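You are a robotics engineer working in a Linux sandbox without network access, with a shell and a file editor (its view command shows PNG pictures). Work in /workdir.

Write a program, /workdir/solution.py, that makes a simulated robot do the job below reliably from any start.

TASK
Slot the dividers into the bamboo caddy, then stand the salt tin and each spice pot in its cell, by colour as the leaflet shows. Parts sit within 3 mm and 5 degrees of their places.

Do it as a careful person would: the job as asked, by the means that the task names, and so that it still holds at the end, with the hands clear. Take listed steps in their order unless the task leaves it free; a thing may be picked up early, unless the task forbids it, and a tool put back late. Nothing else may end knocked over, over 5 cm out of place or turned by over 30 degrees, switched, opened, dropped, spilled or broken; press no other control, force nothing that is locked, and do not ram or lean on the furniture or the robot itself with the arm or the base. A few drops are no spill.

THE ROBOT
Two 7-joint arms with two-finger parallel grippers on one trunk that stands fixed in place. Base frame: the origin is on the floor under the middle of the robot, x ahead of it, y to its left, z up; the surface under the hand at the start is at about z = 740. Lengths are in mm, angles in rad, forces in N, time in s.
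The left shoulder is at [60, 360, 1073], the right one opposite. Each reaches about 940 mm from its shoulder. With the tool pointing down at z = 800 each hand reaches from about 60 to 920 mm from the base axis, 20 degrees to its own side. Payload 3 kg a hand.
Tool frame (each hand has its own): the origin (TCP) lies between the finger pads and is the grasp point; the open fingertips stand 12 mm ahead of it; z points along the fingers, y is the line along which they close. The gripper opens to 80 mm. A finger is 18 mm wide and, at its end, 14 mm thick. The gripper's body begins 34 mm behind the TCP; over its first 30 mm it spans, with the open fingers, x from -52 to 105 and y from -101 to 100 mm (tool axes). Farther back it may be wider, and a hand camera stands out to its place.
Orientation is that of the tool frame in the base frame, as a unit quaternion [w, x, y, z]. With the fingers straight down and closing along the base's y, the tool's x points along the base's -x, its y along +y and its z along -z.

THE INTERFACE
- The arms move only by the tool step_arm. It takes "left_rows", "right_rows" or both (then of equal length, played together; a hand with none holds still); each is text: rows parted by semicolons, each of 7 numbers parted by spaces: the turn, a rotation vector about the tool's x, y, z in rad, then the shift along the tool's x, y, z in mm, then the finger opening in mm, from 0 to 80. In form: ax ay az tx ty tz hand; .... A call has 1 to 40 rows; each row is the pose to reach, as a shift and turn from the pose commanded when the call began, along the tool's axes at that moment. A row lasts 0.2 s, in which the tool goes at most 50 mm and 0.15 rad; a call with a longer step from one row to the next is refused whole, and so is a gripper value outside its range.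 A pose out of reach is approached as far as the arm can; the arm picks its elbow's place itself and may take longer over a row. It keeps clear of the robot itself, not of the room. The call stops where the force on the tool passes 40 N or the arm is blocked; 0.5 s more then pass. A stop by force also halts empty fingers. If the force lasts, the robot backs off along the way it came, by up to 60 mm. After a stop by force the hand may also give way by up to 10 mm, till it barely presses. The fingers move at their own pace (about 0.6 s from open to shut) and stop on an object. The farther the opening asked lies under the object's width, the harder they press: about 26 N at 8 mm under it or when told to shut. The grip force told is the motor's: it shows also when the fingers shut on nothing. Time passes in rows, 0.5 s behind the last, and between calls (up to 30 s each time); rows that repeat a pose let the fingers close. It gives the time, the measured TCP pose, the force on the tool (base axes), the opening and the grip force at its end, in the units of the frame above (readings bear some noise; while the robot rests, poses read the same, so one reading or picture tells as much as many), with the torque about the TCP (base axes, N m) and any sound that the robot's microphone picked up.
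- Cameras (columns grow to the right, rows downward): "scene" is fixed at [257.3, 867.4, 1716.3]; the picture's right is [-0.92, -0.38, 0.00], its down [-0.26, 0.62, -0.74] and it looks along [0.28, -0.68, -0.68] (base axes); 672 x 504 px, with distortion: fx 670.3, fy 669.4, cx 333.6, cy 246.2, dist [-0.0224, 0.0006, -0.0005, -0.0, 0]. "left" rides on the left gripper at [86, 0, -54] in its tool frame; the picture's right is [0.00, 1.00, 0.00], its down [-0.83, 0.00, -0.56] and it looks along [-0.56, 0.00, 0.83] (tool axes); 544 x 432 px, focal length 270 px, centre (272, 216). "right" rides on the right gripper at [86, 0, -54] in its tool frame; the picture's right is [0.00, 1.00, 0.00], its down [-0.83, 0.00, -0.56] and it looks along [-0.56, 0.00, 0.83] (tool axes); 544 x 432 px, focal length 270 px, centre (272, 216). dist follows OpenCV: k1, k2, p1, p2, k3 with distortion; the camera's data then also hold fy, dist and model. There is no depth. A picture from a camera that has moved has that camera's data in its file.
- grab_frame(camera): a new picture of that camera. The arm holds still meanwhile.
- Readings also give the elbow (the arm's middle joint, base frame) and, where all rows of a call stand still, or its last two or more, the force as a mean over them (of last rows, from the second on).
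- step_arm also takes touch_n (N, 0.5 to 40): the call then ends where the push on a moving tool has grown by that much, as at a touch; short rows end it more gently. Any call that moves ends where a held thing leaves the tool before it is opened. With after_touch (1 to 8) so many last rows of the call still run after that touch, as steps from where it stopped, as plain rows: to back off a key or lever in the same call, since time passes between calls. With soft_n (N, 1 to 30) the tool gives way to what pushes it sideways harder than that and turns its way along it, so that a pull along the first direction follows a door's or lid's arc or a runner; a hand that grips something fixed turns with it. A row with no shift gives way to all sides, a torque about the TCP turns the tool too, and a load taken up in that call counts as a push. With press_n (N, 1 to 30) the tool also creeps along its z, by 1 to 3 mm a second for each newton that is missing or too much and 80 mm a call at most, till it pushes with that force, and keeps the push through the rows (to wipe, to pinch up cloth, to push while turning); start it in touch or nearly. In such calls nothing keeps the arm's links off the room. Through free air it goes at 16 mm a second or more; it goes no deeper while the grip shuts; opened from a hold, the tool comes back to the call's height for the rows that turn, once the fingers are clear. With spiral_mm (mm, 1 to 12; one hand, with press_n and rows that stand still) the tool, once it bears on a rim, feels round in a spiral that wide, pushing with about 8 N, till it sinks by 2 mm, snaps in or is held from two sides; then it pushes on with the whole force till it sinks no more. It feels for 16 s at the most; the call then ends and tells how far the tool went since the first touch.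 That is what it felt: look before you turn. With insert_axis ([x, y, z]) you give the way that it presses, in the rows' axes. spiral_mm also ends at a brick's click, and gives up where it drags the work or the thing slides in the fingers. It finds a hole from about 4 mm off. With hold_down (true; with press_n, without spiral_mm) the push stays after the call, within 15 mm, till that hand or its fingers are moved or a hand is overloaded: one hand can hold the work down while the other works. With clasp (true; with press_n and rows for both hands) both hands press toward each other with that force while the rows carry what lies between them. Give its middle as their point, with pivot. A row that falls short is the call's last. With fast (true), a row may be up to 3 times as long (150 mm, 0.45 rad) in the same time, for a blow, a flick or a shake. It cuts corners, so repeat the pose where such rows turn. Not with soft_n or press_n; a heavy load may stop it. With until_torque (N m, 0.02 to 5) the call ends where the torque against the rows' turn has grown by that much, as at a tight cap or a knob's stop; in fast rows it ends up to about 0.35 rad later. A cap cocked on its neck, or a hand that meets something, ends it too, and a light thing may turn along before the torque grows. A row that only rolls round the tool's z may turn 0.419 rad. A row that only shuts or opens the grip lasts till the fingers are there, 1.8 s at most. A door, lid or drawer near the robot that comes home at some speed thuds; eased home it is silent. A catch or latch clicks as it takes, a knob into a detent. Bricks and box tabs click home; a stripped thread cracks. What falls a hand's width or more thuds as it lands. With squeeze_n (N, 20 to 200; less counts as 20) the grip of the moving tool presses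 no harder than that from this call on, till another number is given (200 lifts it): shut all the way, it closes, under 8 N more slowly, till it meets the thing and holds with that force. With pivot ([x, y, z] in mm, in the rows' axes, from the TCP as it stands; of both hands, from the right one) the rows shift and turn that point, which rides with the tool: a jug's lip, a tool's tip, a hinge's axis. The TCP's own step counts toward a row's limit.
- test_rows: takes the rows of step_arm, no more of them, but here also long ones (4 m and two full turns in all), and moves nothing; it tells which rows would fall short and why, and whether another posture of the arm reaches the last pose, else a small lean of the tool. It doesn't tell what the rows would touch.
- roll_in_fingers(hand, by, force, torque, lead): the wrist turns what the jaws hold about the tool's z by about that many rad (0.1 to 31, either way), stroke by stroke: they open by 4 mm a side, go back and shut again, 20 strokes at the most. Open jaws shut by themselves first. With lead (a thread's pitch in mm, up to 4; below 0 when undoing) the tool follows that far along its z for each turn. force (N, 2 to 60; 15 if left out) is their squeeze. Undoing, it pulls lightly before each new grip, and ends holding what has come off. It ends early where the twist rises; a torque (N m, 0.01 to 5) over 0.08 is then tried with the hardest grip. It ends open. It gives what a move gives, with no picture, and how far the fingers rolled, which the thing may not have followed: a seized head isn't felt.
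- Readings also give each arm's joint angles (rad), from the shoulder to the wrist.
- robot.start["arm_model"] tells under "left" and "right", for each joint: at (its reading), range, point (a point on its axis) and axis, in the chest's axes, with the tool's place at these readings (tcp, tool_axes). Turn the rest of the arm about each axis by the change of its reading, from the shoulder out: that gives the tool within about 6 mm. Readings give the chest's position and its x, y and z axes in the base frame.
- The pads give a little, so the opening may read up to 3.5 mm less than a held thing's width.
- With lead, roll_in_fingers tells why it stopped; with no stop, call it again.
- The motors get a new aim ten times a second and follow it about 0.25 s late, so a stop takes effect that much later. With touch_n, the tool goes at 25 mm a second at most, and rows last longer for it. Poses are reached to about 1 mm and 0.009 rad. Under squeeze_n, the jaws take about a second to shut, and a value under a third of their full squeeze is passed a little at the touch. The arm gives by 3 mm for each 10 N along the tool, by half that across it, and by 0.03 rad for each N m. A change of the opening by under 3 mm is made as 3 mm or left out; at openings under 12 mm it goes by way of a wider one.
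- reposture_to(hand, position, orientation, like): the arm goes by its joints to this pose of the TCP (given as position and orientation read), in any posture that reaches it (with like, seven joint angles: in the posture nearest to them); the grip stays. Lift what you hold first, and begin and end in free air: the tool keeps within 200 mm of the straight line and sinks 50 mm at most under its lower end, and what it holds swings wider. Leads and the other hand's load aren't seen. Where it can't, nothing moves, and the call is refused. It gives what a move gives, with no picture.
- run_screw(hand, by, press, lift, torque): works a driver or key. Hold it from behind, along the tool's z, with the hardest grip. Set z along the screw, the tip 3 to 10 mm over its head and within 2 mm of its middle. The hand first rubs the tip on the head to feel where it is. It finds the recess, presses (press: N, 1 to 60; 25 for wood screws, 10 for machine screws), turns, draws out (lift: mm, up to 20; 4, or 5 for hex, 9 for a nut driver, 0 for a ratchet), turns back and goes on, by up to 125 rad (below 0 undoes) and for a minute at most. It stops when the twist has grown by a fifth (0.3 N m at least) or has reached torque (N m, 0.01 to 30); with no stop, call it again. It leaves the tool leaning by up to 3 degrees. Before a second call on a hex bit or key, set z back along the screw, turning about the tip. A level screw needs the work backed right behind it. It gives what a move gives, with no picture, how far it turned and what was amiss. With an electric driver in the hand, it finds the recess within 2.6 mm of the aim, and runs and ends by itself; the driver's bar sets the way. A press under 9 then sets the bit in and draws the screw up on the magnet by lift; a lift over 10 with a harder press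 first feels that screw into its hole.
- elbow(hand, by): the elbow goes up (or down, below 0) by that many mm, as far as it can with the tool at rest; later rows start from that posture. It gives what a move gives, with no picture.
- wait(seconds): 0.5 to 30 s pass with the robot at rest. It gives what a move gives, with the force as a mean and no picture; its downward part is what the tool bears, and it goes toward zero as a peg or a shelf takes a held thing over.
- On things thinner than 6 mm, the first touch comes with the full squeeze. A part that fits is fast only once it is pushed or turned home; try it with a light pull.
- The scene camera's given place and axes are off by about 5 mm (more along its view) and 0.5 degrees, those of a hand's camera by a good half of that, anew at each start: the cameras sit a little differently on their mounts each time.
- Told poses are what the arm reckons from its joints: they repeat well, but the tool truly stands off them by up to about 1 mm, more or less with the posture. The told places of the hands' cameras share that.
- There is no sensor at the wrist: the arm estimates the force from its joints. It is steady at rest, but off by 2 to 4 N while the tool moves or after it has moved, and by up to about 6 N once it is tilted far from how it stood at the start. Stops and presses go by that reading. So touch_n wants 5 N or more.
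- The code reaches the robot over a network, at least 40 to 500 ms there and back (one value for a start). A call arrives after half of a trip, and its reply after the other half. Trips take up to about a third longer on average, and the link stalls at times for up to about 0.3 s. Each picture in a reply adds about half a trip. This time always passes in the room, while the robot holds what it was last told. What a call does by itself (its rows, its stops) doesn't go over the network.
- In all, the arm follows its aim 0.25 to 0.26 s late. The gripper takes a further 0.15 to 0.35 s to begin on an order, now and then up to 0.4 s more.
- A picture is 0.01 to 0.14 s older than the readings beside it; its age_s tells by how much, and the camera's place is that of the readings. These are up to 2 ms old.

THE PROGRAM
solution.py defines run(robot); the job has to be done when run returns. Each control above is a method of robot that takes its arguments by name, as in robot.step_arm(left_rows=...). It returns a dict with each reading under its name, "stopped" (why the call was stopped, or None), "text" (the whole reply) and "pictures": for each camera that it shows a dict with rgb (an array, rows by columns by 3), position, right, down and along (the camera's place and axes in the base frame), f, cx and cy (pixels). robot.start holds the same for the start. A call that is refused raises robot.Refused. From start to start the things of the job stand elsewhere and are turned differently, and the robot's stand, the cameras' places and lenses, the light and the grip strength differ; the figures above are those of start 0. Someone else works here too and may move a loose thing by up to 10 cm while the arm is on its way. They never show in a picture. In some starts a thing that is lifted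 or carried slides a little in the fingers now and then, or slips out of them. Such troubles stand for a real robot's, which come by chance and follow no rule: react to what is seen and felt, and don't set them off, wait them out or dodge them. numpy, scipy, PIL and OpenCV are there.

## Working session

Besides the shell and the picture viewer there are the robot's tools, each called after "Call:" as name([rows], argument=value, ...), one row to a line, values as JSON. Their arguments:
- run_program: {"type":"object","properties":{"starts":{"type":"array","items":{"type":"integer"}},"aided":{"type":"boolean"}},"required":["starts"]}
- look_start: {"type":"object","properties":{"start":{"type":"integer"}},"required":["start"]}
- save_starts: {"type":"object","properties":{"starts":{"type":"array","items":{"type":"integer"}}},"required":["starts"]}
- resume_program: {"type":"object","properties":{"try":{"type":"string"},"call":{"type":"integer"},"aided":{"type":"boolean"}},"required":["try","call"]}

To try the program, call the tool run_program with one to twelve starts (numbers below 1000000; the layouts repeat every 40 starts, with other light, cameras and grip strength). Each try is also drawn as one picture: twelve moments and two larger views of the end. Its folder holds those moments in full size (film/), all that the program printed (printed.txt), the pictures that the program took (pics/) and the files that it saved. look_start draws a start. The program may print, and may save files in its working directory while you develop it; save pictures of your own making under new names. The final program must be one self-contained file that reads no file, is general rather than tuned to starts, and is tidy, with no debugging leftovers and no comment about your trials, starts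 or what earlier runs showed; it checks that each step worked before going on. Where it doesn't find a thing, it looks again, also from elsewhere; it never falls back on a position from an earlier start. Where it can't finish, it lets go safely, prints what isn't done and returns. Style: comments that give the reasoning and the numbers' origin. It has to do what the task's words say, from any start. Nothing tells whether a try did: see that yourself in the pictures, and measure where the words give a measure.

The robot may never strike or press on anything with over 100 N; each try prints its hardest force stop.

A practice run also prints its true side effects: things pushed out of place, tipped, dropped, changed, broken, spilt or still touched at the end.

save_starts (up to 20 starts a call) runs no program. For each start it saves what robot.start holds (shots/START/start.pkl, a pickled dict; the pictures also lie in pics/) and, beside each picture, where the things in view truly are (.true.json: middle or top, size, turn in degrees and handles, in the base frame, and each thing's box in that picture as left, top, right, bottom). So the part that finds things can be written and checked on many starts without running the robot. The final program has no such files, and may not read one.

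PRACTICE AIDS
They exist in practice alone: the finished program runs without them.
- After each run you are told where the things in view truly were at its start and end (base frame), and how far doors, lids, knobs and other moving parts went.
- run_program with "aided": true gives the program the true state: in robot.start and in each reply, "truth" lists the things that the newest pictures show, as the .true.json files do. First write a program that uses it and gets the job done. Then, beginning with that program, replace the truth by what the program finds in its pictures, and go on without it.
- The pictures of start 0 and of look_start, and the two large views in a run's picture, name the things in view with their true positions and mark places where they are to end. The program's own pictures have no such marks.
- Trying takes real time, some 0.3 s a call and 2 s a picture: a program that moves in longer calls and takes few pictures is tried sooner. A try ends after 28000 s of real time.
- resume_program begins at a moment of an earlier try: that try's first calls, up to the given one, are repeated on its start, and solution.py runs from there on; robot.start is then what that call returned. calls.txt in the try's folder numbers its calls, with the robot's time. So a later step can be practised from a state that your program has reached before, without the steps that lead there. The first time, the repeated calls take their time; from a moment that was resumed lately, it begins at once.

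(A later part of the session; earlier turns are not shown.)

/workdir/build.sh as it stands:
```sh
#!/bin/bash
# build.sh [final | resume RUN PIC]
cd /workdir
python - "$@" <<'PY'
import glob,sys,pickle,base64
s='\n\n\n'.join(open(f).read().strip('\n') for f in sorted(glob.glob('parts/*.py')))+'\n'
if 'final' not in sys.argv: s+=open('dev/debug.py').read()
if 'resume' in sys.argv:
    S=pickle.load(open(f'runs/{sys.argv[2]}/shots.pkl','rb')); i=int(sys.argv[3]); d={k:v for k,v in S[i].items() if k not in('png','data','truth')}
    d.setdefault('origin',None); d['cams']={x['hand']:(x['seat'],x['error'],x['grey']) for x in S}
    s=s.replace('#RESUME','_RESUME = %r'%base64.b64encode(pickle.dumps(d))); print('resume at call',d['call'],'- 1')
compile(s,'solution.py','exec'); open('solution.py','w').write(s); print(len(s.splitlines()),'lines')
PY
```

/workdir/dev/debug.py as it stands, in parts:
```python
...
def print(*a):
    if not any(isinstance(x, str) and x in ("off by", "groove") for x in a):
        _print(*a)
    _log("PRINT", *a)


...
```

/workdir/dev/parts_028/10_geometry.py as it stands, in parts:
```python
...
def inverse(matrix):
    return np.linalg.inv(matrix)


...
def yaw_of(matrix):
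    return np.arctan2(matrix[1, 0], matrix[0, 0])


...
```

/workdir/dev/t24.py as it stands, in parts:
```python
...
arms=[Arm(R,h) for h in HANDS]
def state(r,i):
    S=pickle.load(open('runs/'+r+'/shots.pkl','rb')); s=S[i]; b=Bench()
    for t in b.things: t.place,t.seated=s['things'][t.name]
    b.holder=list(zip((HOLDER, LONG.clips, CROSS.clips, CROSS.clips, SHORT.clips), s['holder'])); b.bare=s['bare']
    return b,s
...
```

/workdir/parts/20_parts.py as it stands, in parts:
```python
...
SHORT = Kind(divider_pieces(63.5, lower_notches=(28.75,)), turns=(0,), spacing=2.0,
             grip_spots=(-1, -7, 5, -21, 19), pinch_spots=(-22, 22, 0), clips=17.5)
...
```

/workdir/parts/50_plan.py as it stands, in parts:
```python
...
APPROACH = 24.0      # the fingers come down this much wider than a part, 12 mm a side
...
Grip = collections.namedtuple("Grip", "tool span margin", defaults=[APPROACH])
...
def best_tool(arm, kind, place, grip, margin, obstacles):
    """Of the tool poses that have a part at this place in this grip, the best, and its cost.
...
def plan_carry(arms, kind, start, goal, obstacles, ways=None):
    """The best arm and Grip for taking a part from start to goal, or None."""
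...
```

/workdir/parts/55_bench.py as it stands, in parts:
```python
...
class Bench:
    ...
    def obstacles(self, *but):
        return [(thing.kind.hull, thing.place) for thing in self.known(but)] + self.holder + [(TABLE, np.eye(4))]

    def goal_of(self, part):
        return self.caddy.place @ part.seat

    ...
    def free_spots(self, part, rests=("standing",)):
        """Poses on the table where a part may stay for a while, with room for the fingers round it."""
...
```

```bash
cd /workdir; cat parts/40_arm.py parts/55_bench.py
```

```text
# ----------------------------------------------------------------------------
# The arms
# ----------------------------------------------------------------------------

FINGERS_DOWN = pose(turn=(0, np.pi, 0))      # with the camera toward the robot
# From the arm's model: upper arm and forearm are 327 and 392 mm long, the forearm's own axis
# dips 12 degrees more than its line, and the wrist lies 207 mm behind the TCP and 88 mm to its side.
UPPER_ARM, FOREARM, FOREARM_DIP, WRIST_BACK, WRIST_ASIDE = 327.0, 392.0, np.radians(12), 207.0, 88.0
FULL_STRETCH = UPPER_ARM + FOREARM
ROLL_RANGE, BEND_RANGE = 2.86, 0.576         # of the last joint either way, and of the wrist backward
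SPARE = 8.0                                  # of the stretch, kept for corrections
ROW_SHIFT, ROW_TURN = 40.0, 0.13             # a little under what a row may ask
HIGH_Z = 1060.0                              # about where the hands start, clear of everything
TOUCH = 7.0                                  # clear of the 2 to 4 N by which the force is off in motion


class Trouble(Exception):
    """A step did not go as planned, so the table has to be looked at again."""


def hand_pose(position, yaw=0.0, pitch=0.0, spin=0.0):
    """Fingers down, pitched about the line along which they close, then spun about themselves."""
    return pose(position, (0, 0, yaw)) @ pose(turn=(0, pitch, 0)) @ pose(turn=(0, 0, spin)) @ FINGERS_DOWN


def apart(first, second):
    """The distance and the angle between two poses."""
    return np.linalg.norm(twist(inverse(first) @ second).reshape(2, 3), axis=1)


class Arm:
    def __init__(self, robot, hand):
        self.robot, self.hand = robot, hand
        self.side = 1 if hand == "left" else -1
        self.shoulder = np.array(robot.start["chest position"]) + (60, 360 * self.side, 0)
        self.opening = 80.0
        self.load, self.held = None, None      # the thing in the fingers, its pose in the tool's frame
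        self.span = 0.0                        # and its width between them
        self.bite = 0.0                        # the opening that was read as they closed on it
        self._read(robot.start)
        self.ranges = np.array(robot.start["arm_model"][hand]["range"])
        self.easy_posture = robot.start["arm_model"][hand]["at"]       # elbow up, fingers down
        self.aim = self.tool                   # the pose last commanded, from which rows count
        self.camera = Camera(inverse(self.tool) @ told_pose(robot.start["pictures"][hand]))

    def _read(self, reply):
        w, x, y, z = reply[self.hand + "_orientation"]
        self.tool = pose(reply[self.hand + "_position"], Rotation.from_quat((x, y, z, w)).as_rotvec())
        self.width, self.joints = reply[self.hand + "_grip_width"], np.array(reply[self.hand + "_joint angles"])

    def holds(self):
        """Whether the fingers stand at the load's width. The pads give by up to 3.5 mm."""
        return abs(self.width - self.span) < 4

    def dangles(self):
        """Whether a divider has slid till it hangs by a corner. On that the pads give more than
        on its face; otherwise the opening is steady to 0.2 mm."""
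        return self.load is not None and self.load.kind in DIVIDERS and self.width < self.bite - 0.6

    def pinches(self):
        """Whether it holds a divider by its edges."""
        return self.load is not None and self.load.kind in DIVIDERS and self.span > self.load.kind.height / 2

    def bearing(self, point):
        return np.arctan2(point[1] - self.shoulder[1], point[0] - self.shoulder[0])

    def roll(self, tool):
        """How far the last joint stands from the middle of its range, which lies 45 degrees inward."""
        yaw = np.arctan2(-tool[0, 1], tool[1, 1])
        return wrap(yaw - self.bearing(tool[:3, 3]) + self.side * np.pi / 4)

    def wrist(self, tool):
        """Where the wrist lies, from the shoulder, with the elbow up."""
        axis = tool[:3, 2]
        flange = tool[:3, 3] - WRIST_BACK * axis - self.shoulder
        outward = unit(flange * (1, 1, 0))
        return flange - WRIST_ASIDE * unit(outward - (outward @ axis) * axis)

    def stretch(self, tool):
        return np.linalg.norm(self.wrist(tool))

    def bend(self, tool):
        """How far the wrist bends backward, as it does when the hand leans out close to the trunk."""
        wrist, length = self.wrist(tool), min(self.stretch(tool), FULL_STRETCH)
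        dip = FOREARM_DIP - np.arcsin(unit(wrist)[2]) + np.arccos((FOREARM ** 2 + length ** 2 - UPPER_ARM ** 2) / (2 * FOREARM * length))
        return dip - np.arctan2(-tool[2, 2], tool[:3, 2] @ unit(wrist * (1, 1, 0)))

    def reaches(self, tool, spare=SPARE):
        return (240 < self.stretch(tool) < FULL_STRETCH - spare
                and abs(self.roll(tool)) < ROLL_RANGE - 0.2 and self.bend(tool) < BEND_RANGE - 0.2)

    def line(self, start, end, step=ROW_SHIFT):
        """Poses on the straight way to the end, turning the way round that the last joint allows."""
        yaw = self.roll(end) - self.roll(start) + wrap(self.bearing(end[:3, 3]) - self.bearing(start[:3, 3]))
        rest = twist(inverse(pose(turn=(0, 0, yaw)) @ start) @ end)[3:]
        shift = end[:3, 3] - start[:3, 3]
        count = int(max(np.linalg.norm(shift) / step, (abs(yaw) + np.linalg.norm(rest)) / ROW_TURN)) + 1
        facing = shifted(start, -start[:3, 3])
        return [pose(start[:3, 3] + part * shift, (0, 0, part * yaw)) @ facing @ pose(turn=part * rest)
                for part in np.arange(1, count + 1) / count]

    def path(self, waypoints, step=ROW_SHIFT):
        """Poses along the waypoints. The arm lags a row and a bit behind, so it rests at each corner."""
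        return [place for start, end in itertools.pairwise((self.aim, *waypoints)) for place in (*self.line(start, end, step), end)]

    def rows(self, poses):
        steps = (twist(inverse(self.aim) @ place) for place in poses)
        text = "; ".join(" ".join(f"{value:.5f}" for value in (*step[3:], *step[:3], self.opening)) for step in steps)
        return {self.hand + "_rows": text}

    def passes(self, waypoints, other, goal):
        """Whether the robot would let this arm go by the waypoints, and then the other one to its goal."""
        first, then = self.path(waypoints)[::-3][::-1], other.path([goal], 20)
        rows = self.rows(first + first[-1:] * len(then)) | other.rows([other.aim] * len(first) + then)
        return "would meet" not in self.robot.test_rows(**rows)["text"]

    def follow(self, poses, **options):
        """Play poses as rows. Gives the reason if the last one was not reached, else None."""
        while poses:
            # A call takes 40 rows, and a rotation vector wraps at half a turn.
            batch = list(itertools.takewhile(lambda place: apart(self.aim, place)[1] < 2.8, poses[:40]))
            try:
                reply = self.robot.step_arm(**self.rows(batch), **options)
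            except self.robot.Refused as refusal:
                raise Trouble(f"a move of the {self.hand} arm was refused: {refusal}") from refusal
            self._read(reply)
            self.aim, poses = batch[-1], poses[len(batch):]
            # After a stop, or where the arm fell short, the rows count from where it stands.
            short = apart(self.aim, self.tool)
            if reply["stopped"] or (short > (2.5, 0.02)).any():
                self.aim = self.tool
            if reply["stopped"] or (short > (6, 0.06)).any():
                return reply["stopped"] or "it fell short"
        return None

    def move(self, *waypoints, step=ROW_SHIFT, **options):
        """Go through free air."""
        stopped = self.follow(self.path(waypoints, step), **options)
        if stopped:
            raise Trouble(f"the {self.hand} arm did not arrive: {stopped}")

    def slide(self, shift, step=ROW_SHIFT, **options):
        """Shift without turning, as far as the arm gets."""
        count = int(np.linalg.norm(shift) / step) + 1
        self.follow([shifted(self.aim, np.multiply(shift, part)) for part in np.arange(1, count + 1) / count], **options)

    def reposture(self, goal):
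        """Go to a high pose by the joints, in the easiest posture. Gives whether the robot took that on."""
        self.slide((0, 0, HIGH_Z - self.aim[2, 3]))       # for the tool may sink on its way
        try:
            self._read(self.robot.reposture_to(hand=self.hand, position=goal[:3, 3].tolist(), like=self.easy_posture,
                                               orientation=np.roll(Rotation.from_matrix(goal[:3, :3]).as_quat(), 1).tolist()))
        except self.robot.Refused:
            return False
        self.aim = self.tool
        return True

    def unwind(self, margin=0.1):
        """Take up an easy posture again if a joint is all but at its end, or within the margin
        for the three that wind up as the arm swings its elbow round."""
        if (np.abs(self.ranges - self.joints[:, None]).min(1) <= (margin, 0.1, margin, 0.1, margin, 0.1, 0.1)).any():
            x, y, _ = self.tool[:3, 3]
            self.reposture(hand_pose((np.clip(x, 450, 600), y, HIGH_Z), self.bearing((x, y))))

    def feel_down(self, z, force=TOUCH, step=5.0):
        """Sink until the TCP is at this height or the push has grown by force. Gives what is left of the way."""
        self.slide((0, 0, z - self.tool[2, 3]), step, touch_n=force)
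        return self.tool[2, 3] - z

    def centre(self, point, target):
        """Shift level until a point of the tool stands over the target.

        The arm takes up its aim in steps of about 1 mm, so half of that is the best to be had,
        and the aim is nudged by less than a step so that the right one is not skipped.
        """
        for _ in range(5):
            miss = (target - apply(self.tool, point)) * (1, 1, 0)
            if np.abs(miss).max() < 0.55:
                break
            miss *= np.abs(miss) > 0.4
            self.follow([shifted(self.aim, np.sign(miss) * np.maximum(np.abs(miss) - 0.5, 0.5))] * 2)

        self.opening = float(opening)
        self.follow([self.aim] * 2)

    def look(self):
        picture = Picture(self.robot.grab_frame(camera=self.hand)["pictures"][self.hand], self.camera, self.width)
        self.tool = picture.tool       # the same pose as the readings, but told with more digits
        return picture
# ----------------------------------------------------------------------------
# What is where
# ----------------------------------------------------------------------------

HALF_TURN = pose(turn=(0, 0, np.pi))
# A thing that is where it is thought to be shows 70 to 100 % of its edge points, and chance
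# edges in a cluttered picture give about 30 %.
GOOD_SUPPORT, FULL_SUPPORT = 0.6, 0.85
POT_COLOURS = ("black", "blue", "red", "yellow", "green", "orange")
# The pots' cells in the leaflet's order: beside the tin first, then the front row.
POT_CELLS = ((-90, 30), (90, 30), (-90, -30), (-30, -30), (30, -30), (90, -30))
# The leaflet's last panel shows the caddy from above: its middle on the sheet, and its scale.
PLAN_MIDDLE, PLAN_SCALE = np.array([101, 0, 45]), 0.512
PATCH = 48           # half the side of the squares in which the table is checked for foreign things


def seat_at(x, y, degrees=0):
    return pose((x, y, FLOOR), (0, 0, np.radians(degrees)))


DIVIDER_SEATS = ((LONG, seat_at(0, 0)), (CROSS, seat_at(-60, 0, 90)), (CROSS, seat_at(60, 0, 90)), (SHORT, seat_at(0, -28.75, 90)))


@functools.cache
def caddy_with(seated):
    """The caddy with those dividers that are seated, which tell its place where its ends are hidden."""
    inside = itertools.compress(DIVIDER_SEATS, seated)
    return Shape(caddy_pieces() + [apply(seat, piece) for kind, seat in inside for piece in kind.shape.pieces])


class Thing:
    def __init__(self, name, kind, colour, seat=None):
        self.name, self.kind, self.colour = name, kind, colour
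        self.seat = seat         # the pose in the caddy that it is to have
        self.place = None        # its pose when last seen; None while it is held or not found
        self.origin = None       # where it was last picked up
        self.seated = False
        self.tried = []          # the pads' (shape, pose) wherever they have failed to pinch it
        self.drags = 0           # how often it has been dragged

    def lies(self):
        return self.kind in DIVIDERS and lean_of(self.place) > np.pi / 4

    def slant(self):
        """How far a divider is rolled about its length from upright or flat."""
        return wrap(4 * np.arctan2(self.place[2, 1], self.place[2, 2])) / 4 if self.kind in DIVIDERS else 0.0

    def squared(self, floored=False):
        """Its pose as the fingers are to take it: without slant, and if it lies, as low as
        its lower edge, or floored, flat on the table."""
        centre = pose(self.kind.shape.centre)
        place = self.place @ centre @ pose(turn=(-self.slant(), 0, 0))
        if self.lies():
            z = TABLE_Z if floored else place[2, 3] - self.kind.height / 2 * abs(np.sin(self.slant()))
            place = at_height(place, max(z, TABLE_Z + self.kind.width / 2))
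        return place @ inverse(centre)

    def spread(self):
        """How it may rest now, if it is not just where it was."""
        return TUMBLED if self.kind in DIVIDERS and self.origin is not None else None


class Bench:
    """The things of the job, and how to find them in pictures."""

    def __init__(self):
        self.caddy, self.leaflet = Thing("caddy", CADDY, "wood"), Thing("leaflet", LEAFLET, None)
        self.dividers = [Thing(name + " divider", kind, "walnut", seat)
                         for name, (kind, seat) in zip(("long", "left cross", "right cross", "short"), DIVIDER_SEATS)]
        self.tin = Thing("salt tin", TIN, None, seat_at(0, 30))
        self.pots = [Thing(colour + " pot", POT, colour) for colour in POT_COLOURS]
        # In this order things are sought: each explains away what a later one might be taken for.
        self.things = [self.caddy, self.tin, *self.pots, self.leaflet, *self.dividers]
        self.holder = []         # the (shape, pose) of its plate and clips, once those are known
        self.bare = []           # places on the table with nothing foreign on them

    @property
    def parts(self):
        """In the leaflet's order."""
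        return [*self.dividers, self.tin, *self.pots]

    def seated(self):
        return [part for part in self.parts if part.seated]

    def is_due(self, part):
        """Whether the leaflet's steps before this part's are done. Parts of one kind make one step."""
        return all(other.seated or other.kind is part.kind for other in self.parts[:self.parts.index(part)])

    def known(self, but):
        return [thing for thing in self.things if thing.place is not None and thing not in but]

    def shapes(self, *but):
        return [(thing.kind.shape, thing.place) for thing in self.known(but)]

    def obstacles(self, *but):
        return [(thing.kind.hull, thing.place) for thing in self.known(but)] + self.holder + [(TABLE, np.eye(4))]

    def goal_of(self, part):
        return self.caddy.place @ part.seat

    def set_place(self, thing, place):
        """Note where a thing is. What is seated rides with the caddy."""
        for part in self.seated() if thing is self.caddy else ():
            part.place = place @ inverse(thing.place) @ part.place
        thing.place = place

    def measure(self, thing, pictures, doubt=5.0, guess=None, spread=None, frame=None, nudges=()):
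        """Fit a thing near where it was last seen, by its colour first. While the fit is poor,
        try by edges alone, and from the guess changed by each of the nudges."""
        guess = thing.place if guess is None else guess
        frame = pose(guess[:3, 3], (0, 0, yaw_of(guess))) if frame is None else frame
        if spread is None:        # the turn of an upright pot does not show
            spread = STANDING[:5] + (1e-3 if thing.kind is POT and abs(guess[2, 2]) > 0.9 else STANDING[5],)
        shape, others = thing.kind.shape, self.shapes(thing)
        if thing is self.caddy:
            seated = tuple(divider.seated for divider in self.dividers)
            shape, others = caddy_with(seated), self.shapes(thing, *itertools.compress(self.dividers, seated))
            nudges = [pose((x, 0, 0)) for x in (-6, 6)]       # its long edges fit anywhere along it
        fits = []
        for nudge, colour in itertools.product((np.eye(4), *nudges), dict.fromkeys((thing.colour, None))):
            fits.append(fit(shape, colour, guess @ nudge, pictures, others, spread, frame, doubt))
            if fits[-1].support > FULL_SUPPORT:
                break
        return max(fits, key=lambda found: found.support)

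    def confirm(self, thing, pictures, doubt=5.0, spread=None):
        found = self.measure(thing, pictures, doubt, spread=spread)
        if found.support < (0.72 if thing is self.caddy else GOOD_SUPPORT) or found.count < 20:
            raise Trouble(f"the {thing.name} is not where it was")
        self.set_place(thing, found.place)

    def find(self, thing, pictures, support=0.5):
        """Seek a thing all over the table. Once the work has begun, a part may have fallen over."""
        rests, spread = ["racked" if thing.kind in DIVIDERS else "standing"], STANDING
        if thing in self.parts and any(part.origin is not None for part in self.parts):
            rests += {POT: ["lying", "upside down"], TIN: ["lying"]}.get(thing.kind, LYING)
            spread = TUMBLED if thing.kind in DIVIDERS else STANDING
        colour, riders = ("bamboo", self.seated()) if thing is self.caddy else (thing.colour, [])
        found = search(thing.kind, colour, pictures, self.shapes(thing, *riders), rests, spread)
        if not (found and found.likeness > 0.2 and found.support > support):
            return False
        if thing is self.caddy and thing.place is not None and found.place[:2, 0] @ thing.place[:2, 0] < 0:
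            found.place = found.place @ HALF_TURN        # it has been moved, but hardly turned round
        self.set_place(thing, found.place)
        return True

    def take_stock(self, pictures, held):
        """Check every loose thing that these pictures should show, and seek those that are gone.
        Gives the things that are still missing."""
        missing = []
        for thing in self.things:
            if thing.seated or thing in held:
                continue
            found = self.measure(thing, pictures, spread=thing.spread()) if thing.place is not None else None
            if found and found.support > GOOD_SUPPORT and found.count > 50:
                if any(picture.project(apply(found.place, thing.kind.shape.centre))[1] for picture in pictures):
                    self.set_place(thing, found.place)       # one end alone would not tell how it is turned
            elif found is None or (found.expected > 50 and found.support <= GOOD_SUPPORT and thing is not self.leaflet):
                missing.append(thing)
        for thing in missing:
            if thing is not self.caddy:       # its last place still tells which side is its front
                thing.place = None
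        return [thing for thing in missing if not self.find(thing, pictures)]

    def face_caddy(self, pictures):
        """Settle which long wall is the front: it has a groove in the middle, which shows dark."""
        def brightness(xs, side):
            points = apply(self.caddy.place, box(xs, (59 * side,), (RIM,)))
            return np.mean([sample(picture.hsv, picture.project(points)[0])[:, 2] for picture in pictures])

        front, back = (brightness((-1.5, 0, 1.5), side) / brightness((-14, -11, 11, 14), side) for side in (-1, 1))
        if abs(front - back) < 0.15:          # the groove is about half as bright as the rim
            raise Trouble("the caddy's front cannot be told from its back")
        if back < front:
            self.caddy.place = self.caddy.place @ HALF_TURN

    def colour_shares(self, patches, colours, pictures, but=()):
        """How much of each patch of points shows each colour, leaving out what known things cover."""
        hits, counts = np.zeros((len(patches), len(colours))), np.ones((len(patches), 1))
        for picture in pictures:
            pixels, seen = picture.project(np.array(patches))
            seen = seen * sample(picture.uncovered(self.shapes(*but)), pixels)
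            counts[:, 0] += seen.sum(1)
            hits += np.stack([(seen * sample(picture.mask(colour), pixels)).sum(1) for colour in colours], axis=1)
        return hits / counts

    def read_leaflet(self, pictures):
        """Give each pot the cell that the leaflet shows in its colour."""
        disc = box((-4, 0, 4), (0,), (-4, 0, 4))        # the printed caps are 19 mm wide
        patches = [apply(self.leaflet.place @ SHEET, PLAN_MIDDLE + PLAN_SCALE * np.array([x, 0, y]) + disc) for x, y in POT_CELLS]
        shares = self.colour_shares(patches, [pot.colour for pot in self.pots], pictures, [self.leaflet])
        cells, pots = linear_sum_assignment(-shares)
        if (shares[cells, pots] < 0.5).sum() > 1:       # five cells settle the sixth
            raise Trouble("the leaflet cannot be read")
        self.pots = [self.pots[index] for index in pots]
        for pot, cell in zip(self.pots, POT_CELLS):
            pot.seat = seat_at(*cell)

    def map_table(self, pictures):
        """Note where the holder is, and where the table is bare in the part that the arms reach with ease."""
        long, *others = (divider.place for divider in self.dividers)
        if long is not None:      # the plate's middle lies 45 mm from the long divider, toward the others
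            side = np.sign(sum(apply(inverse(long), place[:3, 3])[1] for place in others if place is not None))
            self.holder = [(HOLDER, at_height(long, TABLE_Z) @ pose((0, 45 * side, 0)))]
        self.holder += [(divider.kind.clips, divider.place) for divider in self.dividers if divider.place is not None]
        cells = sorted(itertools.product(range(385, 700, 35), range(-210, 526, 35)), key=lambda xy: np.hypot(xy[0] - 540, xy[1]))
        patch = box(range(-PATCH, PATCH + 1, 8), range(-PATCH, PATCH + 1, 8), (0,))
        shares = self.colour_shares([apply(on_table(*cell), patch) for cell in cells], ["table"], pictures)
        self.bare = [on_table(*cell) for cell, (share,) in zip(cells, shares) if share > 0.95]

    def free_spots(self, part, rests=("standing",)):
        """Poses on the table where a part may stay for a while, with room for the fingers round it."""
        others, middles = self.obstacles(part)[:-1], np.array([spot[:2, 3] for spot in self.bare])
        for spot, yaw, rest in itertools.product(self.bare, np.arange(0, 2 * np.pi / len(part.kind.turns), np.pi / 2), rests):
            place = spot @ pose(turn=(0, 0, yaw)) @ rest_pose(part.kind, rest)
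            from_bare = np.abs(apply(place, part.kind.hull.corners)[:, None, :2] - middles).max(2).min(1)
            if from_bare.max() < PATCH and clearance([(part.kind.hull, place)], others, 32) >= 32:
                yield place

    def ways_out(self, part):
        """The shifts by which a lying divider can slide without meeting anything, shortest first."""
        place, hull = part.squared(), part.kind.hull
        over_plate = apply(part.place, hull.centre)[2] - TABLE_Z - HOLDER_FLOOR
        if over_plate > part.kind.width:       # it rests on the clips, and would take the holder along
            return
        others = [other for other in self.obstacles(part)[:-1] if over_plate < 0 or other[0] is not HOLDER]
        least = [min(clearance([(hull, place)], [other]), 4) - 1 for other in others]
        for distance, angle in itertools.product(range(20, 121, 20), yaw_of(place) + np.arange(16) * np.pi / 8):
            shift = distance * np.array([np.cos(angle), np.sin(angle), 0])
            way = [(hull, shifted(place, share * shift)) for share in np.linspace(0, 1, distance // 10 + 1)]
            if all(clearance(way, [other]) >= gap for other, gap in zip(others, least)):
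                yield shift
```

```bash
cd /workdir; cat dev/l.sh; for s in 3 5 9 22; do echo "== $s"; grep -n "Trouble\|Not \|Done" runs/030_start$s/printed.txt | cut -c1-140 | uniq -c -f1 | head -24; done
```

```text
#!/bin/bash
# l.sh RUN FROM TO : lines of the log
sed -n "$2,$3p" /workdir/runs/$1/log.txt | sed -e 's/  */ /g' -e 's/\[ /[/g' -e "s/{'touch_n': \([0-9.]*\)}/T\1/" -e 's/stopped in row/row/' -e 's/; the commanded.*//' -e 's/true-believed (tool axes)/d/' -e 's/stops so far.*//' -e 's/: the force on the tool changed by.*/ touch/' | cut -c1-${W:-170}
== 3
      1 1:Trouble: DROP long divider.
      1 2:Trouble: DROP left cross divider.
      1 3:Trouble: the short divider is not where it was.
      1 4:Trouble: DROP short divider.
     19 5:Trouble: a move of the left arm was refused: 87.5 is not a number from 0 to 80.
      1 24:Not parked: a move of the left arm was refused: 87.5 is not a number from 0 to 80.
      1 25:Not done. Not in the caddy: short divider, salt tin, black pot, blue pot, red pot, yellow pot, green pot, orange pot
== 5
      1 1:Trouble: DROP long divider.
      1 2:Trouble: DROP left cross divider.
      1 3:Trouble: the left cross divider is not where it was.
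      1 4:Trouble: the left cross divider has caught on the rim.
      1 5:Trouble: DROP right cross divider.
      1 6:Trouble: DROP short divider.
      9 7:Trouble: there is no room to put the short divider down.
      1 16:Not done. Not in the caddy: short divider, salt tin, black pot, blue pot, red pot, yellow pot, green pot, orange pot
== 9
      1 1:Trouble: DROP long divider.
      1 2:Trouble: the grip on the long divider is wrong.
      1 3:Trouble: the long divider is not where it was.
      1 4:Trouble: DROP left cross divider.
      9 5:Trouble: neither hand can take the left cross divider.
      1 14:Not done. Not in the caddy: left cross divider, right cross divider, short divider, salt tin, black pot, blue pot, red pot, yellow pot, g
== 22
      1 1:Trouble: DROP long divider.
      9 2:Trouble: the long divider is not where it was.
      1 11:Not done. Not in the caddy: long divider, left cross divider, right cross divider, short divider, salt tin, black pot, blue pot, red pot,
```

```bash
cd /workdir; cat dev/debug.py; cat dev/x3.py; cat dev/t24.py
```

```text
# ---------------- development logging (not part of the final program) ----------------
import pickle as _pickle, time as _time, traceback as _traceback
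np.set_printoptions(precision=2, suppress=True, linewidth=220)
_LOG = open("log.txt", "w")
_SHOTS, _STATE = [], {"calls": 0, "t": 0, "truth": None, "job": None, "depth": 0}
_print = print


def _log(*a):
    _print(*a, file=_LOG, flush=True)


def print(*a):
    if not any(isinstance(x, str) and x in ("off by", "groove") for x in a):
        _print(*a)
    _log("PRINT", *a)


class _Spy:
    def __init__(self, robot):
        self._r, self.start, self.Refused = robot, robot.start, robot.Refused

    def __getattr__(self, name):
        def call(**kw):
            _STATE["calls"] += 1
            try:
                rep = getattr(self._r, name)(**kw)
            except self.Refused as r:
                _log(f"  #{_STATE['calls']} {name} REFUSED {r}")
                raise
            _STATE["t"] = rep.get("t", _STATE["t"])
            if name == "grab_frame":
                _STATE["truth"] = rep.get("truth")
            elif name == "step_arm":
                h = "left" if "left_rows" in kw else "right"
                rows = kw[h + "_rows"].split(";")
                _log(f"  #{_STATE['calls']} t{rep['t']} {h[0]} n{len(rows)} last[{' '.join('%.3g' % round(float(v), 3) for v in rows[-1].split())}]",
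                     {k: v for k, v in kw.items() if "rows" not in k} or "", rep[h + "_position"], "w", rep[h + "_grip_width"], "F", rep[h + "_contact_force"], "q[" + " ".join("%.1f" % q for q in rep[h + "_joint angles"]) + "]",
                     "STOP " + rep["stopped"][:400] if rep["stopped"] else "", *[f"{k[:22]}={v}" for k, v in rep.items() if k not in self.start and k != "truth" and "allow" not in k and "mean force" not in k])
            elif name == "reposture_to":
                h = kw["hand"]
                _log(f"  #{_STATE['calls']} reposture {h[0]}", rep[h + "_position"], "w", rep[h + "_grip_width"], rep[h + "_joint angles"], "elbow", rep[h + "_elbow"], rep["stopped"] or "")
            else:
                _log(f"  #{_STATE['calls']} {name}", rep.get("text", "")[:300].replace("\n", " | "))
            return rep
        return call


_look = Arm.look


def _look_logged(self):
    p = _look(self)
    job = _STATE["job"]
    p.index = len(_SHOTS)
    _SHOTS.append(dict(data={k: v for k, v in p.data.items() if k != "rgb"}, png=cv2.imencode(".png", np.asarray(p.data["rgb"]))[1], hand=self.hand,
                       width=self.width, seat=self.camera.told_seat, error=self.camera.error, grey=self.camera.grey, truth=_STATE["truth"],
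                       load=self.load and self.load.name, held=self.held, call=_STATE["calls"], bare=job.bench.bare, origin=self.load and self.load.origin, holder=[p for _, p in job.bench.holder],
                       things={t.name: (t.place, t.seated) for t in job.bench.things}))
    extra = ""
    if self.load and _STATE["truth"]:
        c = apply(p.tool @ self.held, self.load.kind.shape.centre)
        t = min(_STATE["truth"], key=lambda t: np.linalg.norm(c - t["centre"]))
        extra = f"held {t['name']}: true-believed (tool axes) {(t['centre'] - c) @ p.tool[:3, :3]} tilt {t['tilt']}"
    _log(f"  #{_STATE['calls']} PIC {p.index} {self.hand} {extra}")
    return p


Arm.look = _look_logged
_fit, _search = fit, search
_NAMES = {id(k.shape): n for n, k in dict(caddy=CADDY, long=LONG, cross=CROSS, short=SHORT, pot=POT, tin=TIN, leaflet=LEAFLET).items()}
_NAMES.update({id(caddy_with(n)): "caddy" for n in itertools.product((False, True), repeat=4)})


def _err(shape, place):
    if not _STATE["truth"]:
        return ""
    c = apply(place, shape.centre)
    t = min(_STATE["truth"], key=lambda t: np.linalg.norm(c - t["centre"]) + 99 * (_NAMES[id(shape)] not in t["name"]))
    return f"err {c - t['centre']} dyaw {(np.degrees(yaw_of(place)) - t['yaw'] + 90) % 180 - 90:.1f}"


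def fit(shape, colour, guess, pictures, *a, **k):
    r = _fit(shape, colour, guess, pictures, *a, **k)
    if not _STATE["depth"]:
        d = twist(inverse(guess) @ r.place)
        _log(f"     fit {_NAMES.get(id(shape))} {colour} pics{[getattr(p, 'index', -1) for p in pictures]} S{r.support:.2f} n{r.count} moved {d[:3]} {np.degrees(d[3:])} {_err(shape, r.place)}",
             f"seat {twist(pictures[0].camera.error) * (1, 1, 1, 57.3, 57.3, 57.3)}" if k.get("calibrate") else "")
    return r


def search(kind, colour, pictures, *a, **k):
    _STATE["depth"] += 1
    t0 = _time.time()
    r = _search(kind, colour, pictures, *a, **k)
    _STATE["depth"] -= 1
    _log(f"     search {_NAMES[id(kind.shape)]} {colour} pics{[getattr(p, 'index', -1) for p in pictures]} {_time.time() - t0:.1f}s",
         r and f"L{r.likeness:.2f} S{r.support:.2f} n{r.count} lean {np.degrees(lean_of(r.place)):.0f} at {r.place[:3, 3]} {np.degrees(yaw_of(r.place)):.0f}")
    return r


def _trace(name):
    inner = getattr(Job, name)

    def outer(self, *a, **k):
        _STATE["job"] = self
        _log(name.upper(), *[getattr(x, "name", getattr(x, "hand", "")) for x in a])
        try:
            r = inner(self, *a, **k)
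            if name == "watch":
                h = a[0].load.kind.shape.size[0] / 2
                _log("   ENDS", apply(inverse(a[0].load.seat) @ r, [(-h, 0, 0), (h, 0, 0)]).ravel() - (0, 0, 40, 0, 0, 40))
            return r
        finally:
            pass
    setattr(Job, name, outer)


for _name in list(vars(Job)):
    if callable(getattr(Job, _name)) and _name[0] != "_" and _name not in (
            "other", "other_body", "take", "tall", "look", "go", "way", "park", "take_turn", "views", "rise", "measure_load", "tool_for", "side_view", "stopovers", "persist", "lower", "advance", "work", "finish"):
        _trace(_name)
_run = run
_RESUME = None
_MODEL = {'left': {'at': [0.07767, -0.05568, 0.12514, 2.16613, 0.0082, 1.03009, 0.19722], 'range': [[-2.86234, 2.86234], [-1.72788, 1.72788], [-2.86234, 2.86234], [0.10472, 3.03687], [-2.86234, 2.86234], [-0.57596, 3.12414], [-3.64774, 2.07694]]}, 'right': {'at': [0.22881, -0.25168, 0.14888, 2.36649, 0.04311, 1.02398, 0.35046], 'range': [[-2.86234, 2.86234], [-1.72788, 1.72788], [-2.86234, 2.86234], [0.10472, 3.03687], [-2.86234, 2.86234], [-0.57596, 3.12414], [-3.64774, 2.07694]]}}
#RESUME
if _RESUME:
    import base64 as _b64
    _init = Job.__init__

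    def _init2(self, robot):
        _init(self, robot)
        s = _pickle.loads(_b64.b64decode(_RESUME))
        _STATE["job"] = self
        for pot, cell in zip(self.bench.pots, POT_CELLS):
            pot.seat = seat_at(*cell)
        for t in self.bench.things:
            t.place, t.seated = s["things"][t.name]
        self.bench.bare = s.get("bare") or [on_table(*c) for c in sorted(itertools.product(range(420, 700, 35), range(-140, 141, 35)), key=lambda xy: np.hypot(xy[0] - 540, xy[1]))]
        self.bench.holder = list(zip((HOLDER, LONG.clips, CROSS.clips, CROSS.clips, SHORT.clips), s.get("holder", ())))
        for arm in self.arms:
            arm.camera.told_seat, arm.camera.error, arm.camera.grey = s["cams"][arm.hand]
            arm.opening = min(arm.width, 80.0)
            if arm.hand == s["hand"]:
                self.active = arm
                if s["load"]:
                    arm.load, arm.held, arm.opening = next(t for t in self.bench.things if t.name == s["load"]), s["held"], 0.0
                    arm.load.origin, arm.span, arm.bite = s["origin"], arm.load.kind.width, 6.1
        self.surveyed = True
        self.bench.dividers[0].origin = np.eye(4)
    Job.__init__ = _init2
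    _arm_init = Arm.__init__

    def _arm_init2(self, robot, hand):
        robot.start.setdefault("pictures", {}).setdefault(hand, dict(position=(0, 0, 0), right=(1, 0, 0), down=(0, 1, 0), along=(0, 0, 1)))
        robot.start.setdefault("arm_model", _MODEL)
        _arm_init(self, robot, hand)
    Arm.__init__ = _arm_init2


def run(robot):
    t0 = _time.time()
    try:
        _run(_Spy(robot))
    except Exception:
        _log(_traceback.format_exc())
        _print("CRASH", _traceback.format_exc().splitlines()[-1])
    finally:
        _pickle.dump(_SHOTS, open("shots.pkl", "wb"))
        _print(f"[{_STATE['calls']} calls, {len(_SHOTS)} pictures, robot {_STATE['t']} s, real {_time.time() - t0:.0f} s]")

# practice only: drop each divider once so that it falls over, and stop after the dividers
import random as _random
_pick, _dropped = Job.pick, set()
def _pick2(self, part, arm, grip):
    _pick(self, part, arm, grip)
    if part.name in _dropped or arm.pinches(): return
    _dropped.add(part.name)
    rnd = _random.Random(part.name + str(int(arm.robot.start["left_position"][0] * 10)))
    across = part.origin[:3, 1]
    here = arm.aim
    arm.move(shifted(here, across * rnd.uniform(-25, 25) + part.origin[:3, 0] * rnd.uniform(-10, 10) + (0, 0, -20)) @ pose(turn=(rnd.choice((-1, 1)) * rnd.uniform(0.3, 0.45), 0, rnd.uniform(-0.2, 0.2))))
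    arm.load = None
    arm.set_grip(20); arm.set_grip(20); arm.move(here); arm.set_grip(0)
    t = arm.robot.grab_frame(camera="scene").get("truth") or []
    _log("DROPPED", part.name, [(u["name"][:5], u["centre"], u["tilt"], u["yaw"]) for u in t if "divider" in u["name"]])
    raise Trouble("DROP " + part.name)
Job.pick = _pick2
def _work(self):
    if self.persist(lambda: self.surveyed, self.survey):
        for part in self.bench.dividers:
            if not self.persist(lambda: part.seated, lambda: self.advance(part)): return
Job.work = _work
exec(open('/workdir/solution.py').read().split('# ---------------- development')[0])
import pickle,time,glob,sys
np.set_printoptions(precision=0,suppress=True)
st=pickle.load(open('/workdir/shots/1/start.pkl','rb'))
class R: start=st
arms=[Arm(R,h) for h in HANDS]
def state(r,i):
    S=pickle.load(open('runs/'+r+'/shots.pkl','rb')); s=S[i]; b=Bench()
    for t in b.things: t.place,t.seated=s['things'][t.name]
    b.holder=list(zip((HOLDER, LONG.clips, CROSS.clips, CROSS.clips, SHORT.clips), s['holder'])); b.bare=s['bare']
    return b,s
if __name__=='__main__':
    b,s=state('029_start9',17); d=b.dividers[0]
    print(len(b.bare))
    for place in b.free_spots(d,LYING):
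        plan=plan_pinch(arms,LONG,place,b.obstacles())
        print(place[:3,3],round(np.degrees(yaw_of(place))),plan and (plan[0].hand,can_offer(plan[0],plan[1].tool)), best_tool(arms[0],LONG,place,Grip(inverse(s['held']),40),APPROACH,b.obstacles())[1])
    b,s=state('029_start32',-1); d=b.dividers[1]
    print(d.place[:3,3], [sh for sh in b.ways_out(d)])
```

```bash
cd /workdir; n=$(grep -n "DROP short" runs/030_start5/log.txt | head -1 | cut -d: -f1); m=$(grep -n "no room" runs/030_start5/log.txt | head -1 | cut -d: -f1); echo $n $m; W=150 dev/l.sh 030_start5 $n $((m+12)) | grep -v "^ fit" | tail -48
```

```text
659 732
 search short walnut pics[77, 78] 0.7s L0.83 S0.95 n287 lean 101 at [897.05 304.19 747.07] 58
FACE_DIVIDER short divider
 #277 t510.1 l n10 last[-0.138 -0.117 -0.931 38.8 43 127 80] [839.0, 328.3, 879.4] w 79.9 F [0.8, -1.1, -0.5] q[0.5 1.0 -0.8 1.3 0.8 0.9 -0.8] 
 #278 PIC 79 left 
PICK short divider left 
GRASP short divider left 
 #279 t515.1 l n18 last[-0.1 0.323 1.68 -42.6 -16.8 8.39 49] [870.2, 295.1, 876.8] w 48.8 F [0.5, 1.7, -0.9] q[0.5 1.2 -0.7 1.0 0.4 1.0 -2.1] 
 #280 PIC 80 left 
 #281 t516.6 l n2 last[0.001 -0 -0.003 -0.295 -0.926 -0.105 49] [869.3, 294.5, 877.1] w 48.8 F [0.7, 1.3, -1.2] q[0.5 1.2 -0.7 1.0 0.4 1.0 -2.1] 
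 #282 t522.1 l n24 last[-0 0 0 -39.5 0 111 49] T7.0 [869.9, 294.9, 758.9] w 48.8 F [1.7, 0.6, 1.5] q[0.4 1.4 -0.6 0.8 0.3 0.9 -2.0] 
 #283 PIC 81 left 
 #284 t524.6 l n7 last[-0 0 0 -3.27 -0 9.22 49] T7.0 [870.3, 294.4, 754.7] w 48.8 F [1.4, 0.9, 1.0] q[0.4 1.4 -0.6 0.8 0.3 0.9 -2.0] STOP row 7 (left 
 #285 t526.1 l n2 last[-0 -0 -0 -0 0 0 0] [869.9, 295.1, 754.9] w 38.6 F [2.3, 0.5, 1.1] q[0.4 1.4 -0.6 0.8 0.3 0.9 -2.0] 
 #286 t528.8 l n10 last[-0 -0 -0 40.6 -0.164 -115 0] [869.2, 295.0, 876.6] w 38.6 F [-0.8, 1.0, 1.5] q[0.5 1.1 -0.6 1.0 0.3 1.0 -2.0] 
PUT left
HAND_OVER left
 #287 t532.6 l n15 last[0.24 -0.281 -1.41 -198 -266 -264 0] [498.5, 199.3, 1058.6] w 38.6 F [-0.8, 1.2, 0.4] q[1.4 -0.4 -1.0 2.3 -0.4 1.1 -0.0] 
 #288 t533.6 l n1 last[0 0 0 0 0 0 0] [498.8, 199.5, 1058.5] w 38.6 F [-0.6, 1.3, 0.2] q[1.4 -0.4 -1.0 2.3 -0.4 1.1 -0.0] 
 #289 reposture l [500.2, -49.6, 1029.6] w 38.6 [-0.822, 1.389, 1.583, 2.314, 1.033, 0.141, -0.895] elbow [332.1, 532.0, 1130.9] 
GRASP short divider right 
 #290 t542.5 r n11 last[-0.09 -0.518 -0.335 -116 356 -32.5 30] [467.5, -74.9, 1093.3] w 30.0 F [-1.5, -2.1, 1.4] q[0.1 -0.4 0.6 2.6 0.2 0.4 0.2] 
 #291 PIC 82 right 
 #292 t544.1 r n2 last[0.006 0 0.01 -0.928 -0.391 0.535 30] [468.4, -74.6, 1093.2] w 30.0 F [-1.9, -1.9, 1.0] q[0.1 -0.4 0.6 2.6 0.2 0.4 0.2] 
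 #293 t547.0 r n11 last[-0 0 0 25.3 0 43.9 30] T7.0 [469.0, -75.0, 1042.4] w 30.0 F [-0.2, -2.3, 1.5] q[0.0 -0.3 0.6 2.6 0.1 0.3 0.3] 
 #294 PIC 83 right 
 #295 t548.5 r n2 last[-0.005 0 -0.009 -0.365 -0.021 -0.629 30] [468.8, -74.8, 1043.4] w 30.0 F [0.0, -1.9, 1.0] q[0.0 -0.3 0.6 2.6 0.1 0.3 0.2] 
 #296 t550.0 r n2 last[-0 0 0 0 0 0 0] [468.6, -74.6, 1043.4] w 5.9 F [-0.7, -0.7, 0.9] q[0.0 -0.3 0.6 2.6 0.1 0.3 0.2] 
 #297 t551.5 l n2 last[0 -0 -0 0 0 -0 49] [500.4, -50.3, 1029.7] w 48.8 F [-1.9, -0.5, 0.5] q[-0.8 1.4 1.6 2.3 1.0 0.1 -0.9] 
 #298 t553.0 l n4 last[0 -0 -0 0.212 0.142 -50 49] [500.1, 0.4, 1030.1] w 48.8 F [-0.1, -3.3, 0.8] q[-1.0 1.3 1.6 2.4 1.0 0.3 -0.8] 
 #299 t554.8 r n5 last[-0 0 0 -30 0 -52 0] [468.1, -74.8, 1103.1] w 5.9 F [-2.3, -1.5, 1.8] q[0.1 -0.4 0.5 2.6 0.2 0.5 0.2] 
 #300 t557.7 r n11 last[0.089 0.518 0.334 220 -296 -77.9 0] [351.5, -430.7, 1060.1] w 5.9 F [2.0, -0.6, -1.1] q[-0.2 -0.8 -0.0 2.8 -0.0 1.1 -0.2] 
 #301 t558.6 l n1 last[0 -0 -0 0.043 -30.4 -0.086 49] [499.2, -0.1, 1060.5] w 48.8 F [1.1, -1.8, 0.4] q[-1.0 1.3 1.6 2.4 1.0 0.2 -0.8] 
 #302 reposture l [500.0, 200.0, 1060.0] w 48.8 [0.621, -0.229, -0.26, 2.347, -0.072, 1.021, -0.298] elbow [76.9, 374.1, 1399.2] 
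PUT right
 #303 t565.8 l n8 last[0.004 -0.004 -0.704 263 78.2 1.54 49] [348.7, 428.8, 1058.6] w 48.8 F [-1.5, -0.3, 0.3] q[0.2 -0.9 -0.4 2.8 -0.3 1.2 0.0] 
SET_DOWN right 
PRINT Trouble: there is no room to put the short divider down.
RECOVER
 #304 t570.9 r n2 last[0 0 0 0 0 0 0] [351.7, -431.0, 1059.9] w 5.9 F [0.7, -1.0, -0.7] q[-0.2 -0.8 -0.0 2.8 -0.0 1.1 -0.2] 
 #305 t572.0 r n2 last[0 0 0 0 0 0 0] [351.7, -431.0, 1059.9] w 5.9 F [0.7, -0.9, -0.8] q[-0.2 -0.8 -0.0 2.8 -0.0 1.1 -0.2] 
 #306 PIC 84 right held short divider: d [0.9 0.22 -0.46] tilt 30
PUT right
SET_DOWN right 
PRINT Trouble: there is no room to put the short divider down.
RECOVER
 #307 t579.1 r n2 last[0 0 0 0 0 0 0] [351.7, -431.0, 1059.9] w 5.9 F [0.7, -1.0, -0.8] q[-0.2 -0.8 -0.0 2.8 -0.0 1.1 -0.2] 
 #308 t580.2 r n2 last[0 0 0 0 0 0 0] [351.7, -431.0, 1059.9] w 5.9 F [0.7, -1.0, -0.8] q[-0.2 -0.8 -0.0 2.8 -0.0 1.1 -0.2] 
 #309 PIC 85 right held short divider: d [0.9 0.23 -0.46] tilt 30
```

```bash
cd /workdir; n=$(grep -n "DROP long" runs/030_start22/log.txt | head -1 | cut -d: -f1); W=170 dev/l.sh 030_start22 $((n-1)) $((n+48)) | grep -v "fit pot\|fit tin\|fit leaf"
```

```text
DROPPED long divider [('long ', [673.0, 311.0, 768.0], 17, 0.0), ('cross', [619.0, 300.0, 768.0], 7, 2.0), ('cross', [620.0, 257.0, 768.0], 0, 2.0), ('short', [753.0, 284
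PRINT Trouble: DROP long divider.
RECOVER
 #36 t71.6 l n2 last[-0 0 -0 0 0 0 0] [652.6, 348.5, 892.9] w 0.0 F [0.7, 0.3, -0.1] q[-0.1 0.4 0.1 2.1 -0.1 0.7 0.1] 
 #37 t72.7 l n2 last[-0 0 -0 0 0 0 0] [652.6, 348.5, 892.9] w 0.0 F [0.5, 0.3, -0.2] q[-0.1 0.4 0.1 2.1 -0.1 0.7 0.1] 
LOOK_AGAIN 
 #38 t74.4 l n5 last[0 -0.001 -0.305 47.3 -14 -113 80] [605.3, 333.2, 1006.1] w 79.5 F [0.0, -0.3, -0.3] q[-0.1 0.1 0.1 2.2 -0.0 0.9 0.4] 
 #39 PIC 12 left 
 #40 t78.2 l n14 last[0 0 1.57 -49.7 48.9 0 80] [637.3, 395.2, 1006.0] w 79.5 F [-1.1, 1.0, 0.5] q[-0.2 0.2 0.2 2.0 -0.0 0.9 -1.3] 
 #41 PIC 13 left 
 fit caddy wood pics[12, 13] S0.93 n830 moved [0.02 -1.49 -0.13] [0.03 -0. -0.07] err [-0.75 -0.82 -0.33] dyaw 0.2 
 fit cross walnut pics[12, 13] S0.78 n320 moved [0.01 -3.56 -0.13] [-0.09 0.01 -0.39] err [-0.22 -2.51 -0.06] dyaw -0.8 
 fit cross None pics[12, 13] S0.62 n212 moved [-2.59 2.36 -0.1 ] [0.02 -0.02 0.49] err [-2.99 3.3 -0.03] dyaw 0.1 
 fit cross walnut pics[12, 13] S0.96 n396 moved [-0.45 0.47 -0.3 ] [-0.06 0.01 -0.07] err [-0.2 -0.44 -0.23] dyaw -0.6 
 fit short walnut pics[12, 13] S0.74 n239 moved [-0.18 -0.9 -0.14] [0.01 -0.01 -0.81] err [-1.24 -0.66 0.05] dyaw -0.9 
 fit short None pics[12, 13] S0.74 n239 moved [-0.18 -0.9 -0.14] [0.01 -0.01 -0.8 ] err [-1.25 -0.65 0.05] dyaw -0.9 
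 search long walnut pics[12, 13] 3.6s L0.71 S0.58 n458 lean 4 at [672.17 311.9 740.49] 179
PICK long divider left 
GRASP long divider left 
 #42 t85.9 l n11 last[-0 -0 -1.23 -99 35 132 30] [702.4, 312.8, 873.9] w 29.6 F [-0.1, 0.5, 0.5] q[0.1 0.5 0.0 1.8 -0.0 0.8 0.1] 
 #43 PIC 14 left 
 fit long walnut pics[14] S0.44 n132 moved [-0.75 -0.78 0.05] [0. -0.01 -0.06] err [-0.06 2.96 -7.56] dyaw -0.7 
 fit long None pics[14] S0.44 n132 moved [-0.75 -0.78 0.05] [0. -0.01 -0.06] err [-0.06 2.96 -7.56] dyaw -0.7 
PRINT Trouble: the long divider is not where it was.
RECOVER
 #44 t87.4 l n2 last[0 0 0 0 0 0 30] [702.3, 312.9, 874.2] w 29.6 F [-0.1, 0.2, 0.2] q[0.1 0.5 0.0 1.8 -0.0 0.8 0.1] 
 #45 t88.5 l n2 last[0 0 0 0 0 0 30] [702.3, 312.9, 874.2] w 29.6 F [0.0, 0.2, 0.4] q[0.1 0.5 0.0 1.8 -0.0 0.8 0.1] 
LOOK_AGAIN 
 #46 t90.2 l n5 last[-0 0 -0.287 47 -13.6 -132 80] [654.7, 300.2, 1006.5] w 80.0 F [-0.2, -0.1, -1.0] q[0.1 0.2 -0.0 2.0 0.0 1.0 0.4] 
 #47 PIC 15 left 
 #48 t94.0 l n14 last[0 0 1.57 -49.7 48.9 0 80] [689.3, 360.9, 1006.0] w 80.0 F [-0.9, -0.9, -0.3] q[-0.1 0.3 0.1 1.8 -0.0 1.0 -1.3] 
 #49 PIC 16 left 
 fit caddy wood pics[15, 16] S0.92 n876 moved [-0.42 -0.38 -0.17] [0.02 0. 0.02] err [-1.09 -0.36 -0.5 ] dyaw 0.2 
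```

```bash
cd /workdir; ./build.sh; cat > dev/t30.py <<'E'
exec(open('/workdir/dev/t24.py').read().split("if __name__")[0])
b,s=state('030_start5',84); d=b.dividers[3]; arm=arms[1]
print(b.caddy.place[:3,3], np.degrees(yaw_of(b.caddy.place)), len(b.bare)); grip=Grip(inverse(s['held']),6)
print(grip.tool)
for place in itertools.islice(b.free_spots(d),24):
    p=plan_carry(arms,SHORT,place,b.goal_of(d),b.obstacles(d))
    print(place[:3,3],round(np.degrees(yaw_of(place))),p and p[0].hand, best_tool(arm,SHORT,place,grip,APPROACH,b.obstacles())[1])
E
python dev/t30.py
```

```text
2043 lines
[783.   9. 741.] -88.01759665165648 153
[[ 1. -0. -0. 18.]
 [-0. -1.  0.  0.]
 [-0. -0. -1. 34.]
 [ 0.  0.  0.  1.]]
[560. -35. 740.] 90 None inf
[560. -35. 740.] -90 None inf
[595.   0. 740.] 0 left inf
[595.   0. 740.] 180 None inf
[595.  35. 740.] 90 right inf
[595.  35. 740.] -90 None inf
[560. -70. 740.] 90 None inf
[560. -70. 740.] -90 None inf
[595.  70. 740.] 90 None inf
[595.  70. 740.] -90 None inf
[630.   0. 740.] 0 None inf
[630.   0. 740.] 180 None inf
[630.  35. 740.] 0 None inf
[630.  35. 740.] 90 None inf
[630.  35. 740.] 180 None inf
[630.  35. 740.] -90 None inf
[ 560. -105.  740.] 90 right inf
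[ 560. -105.  740.] -90 None 1.6544780333628286
[630.  70. 740.] 0 left inf
[630.  70. 740.] 90 None inf
[630.  70. 740.] 180 left inf
[630.  70. 740.] -90 left inf
[595. 105. 740.] 0 left inf
[595. 105. 740.] 180 left inf
```

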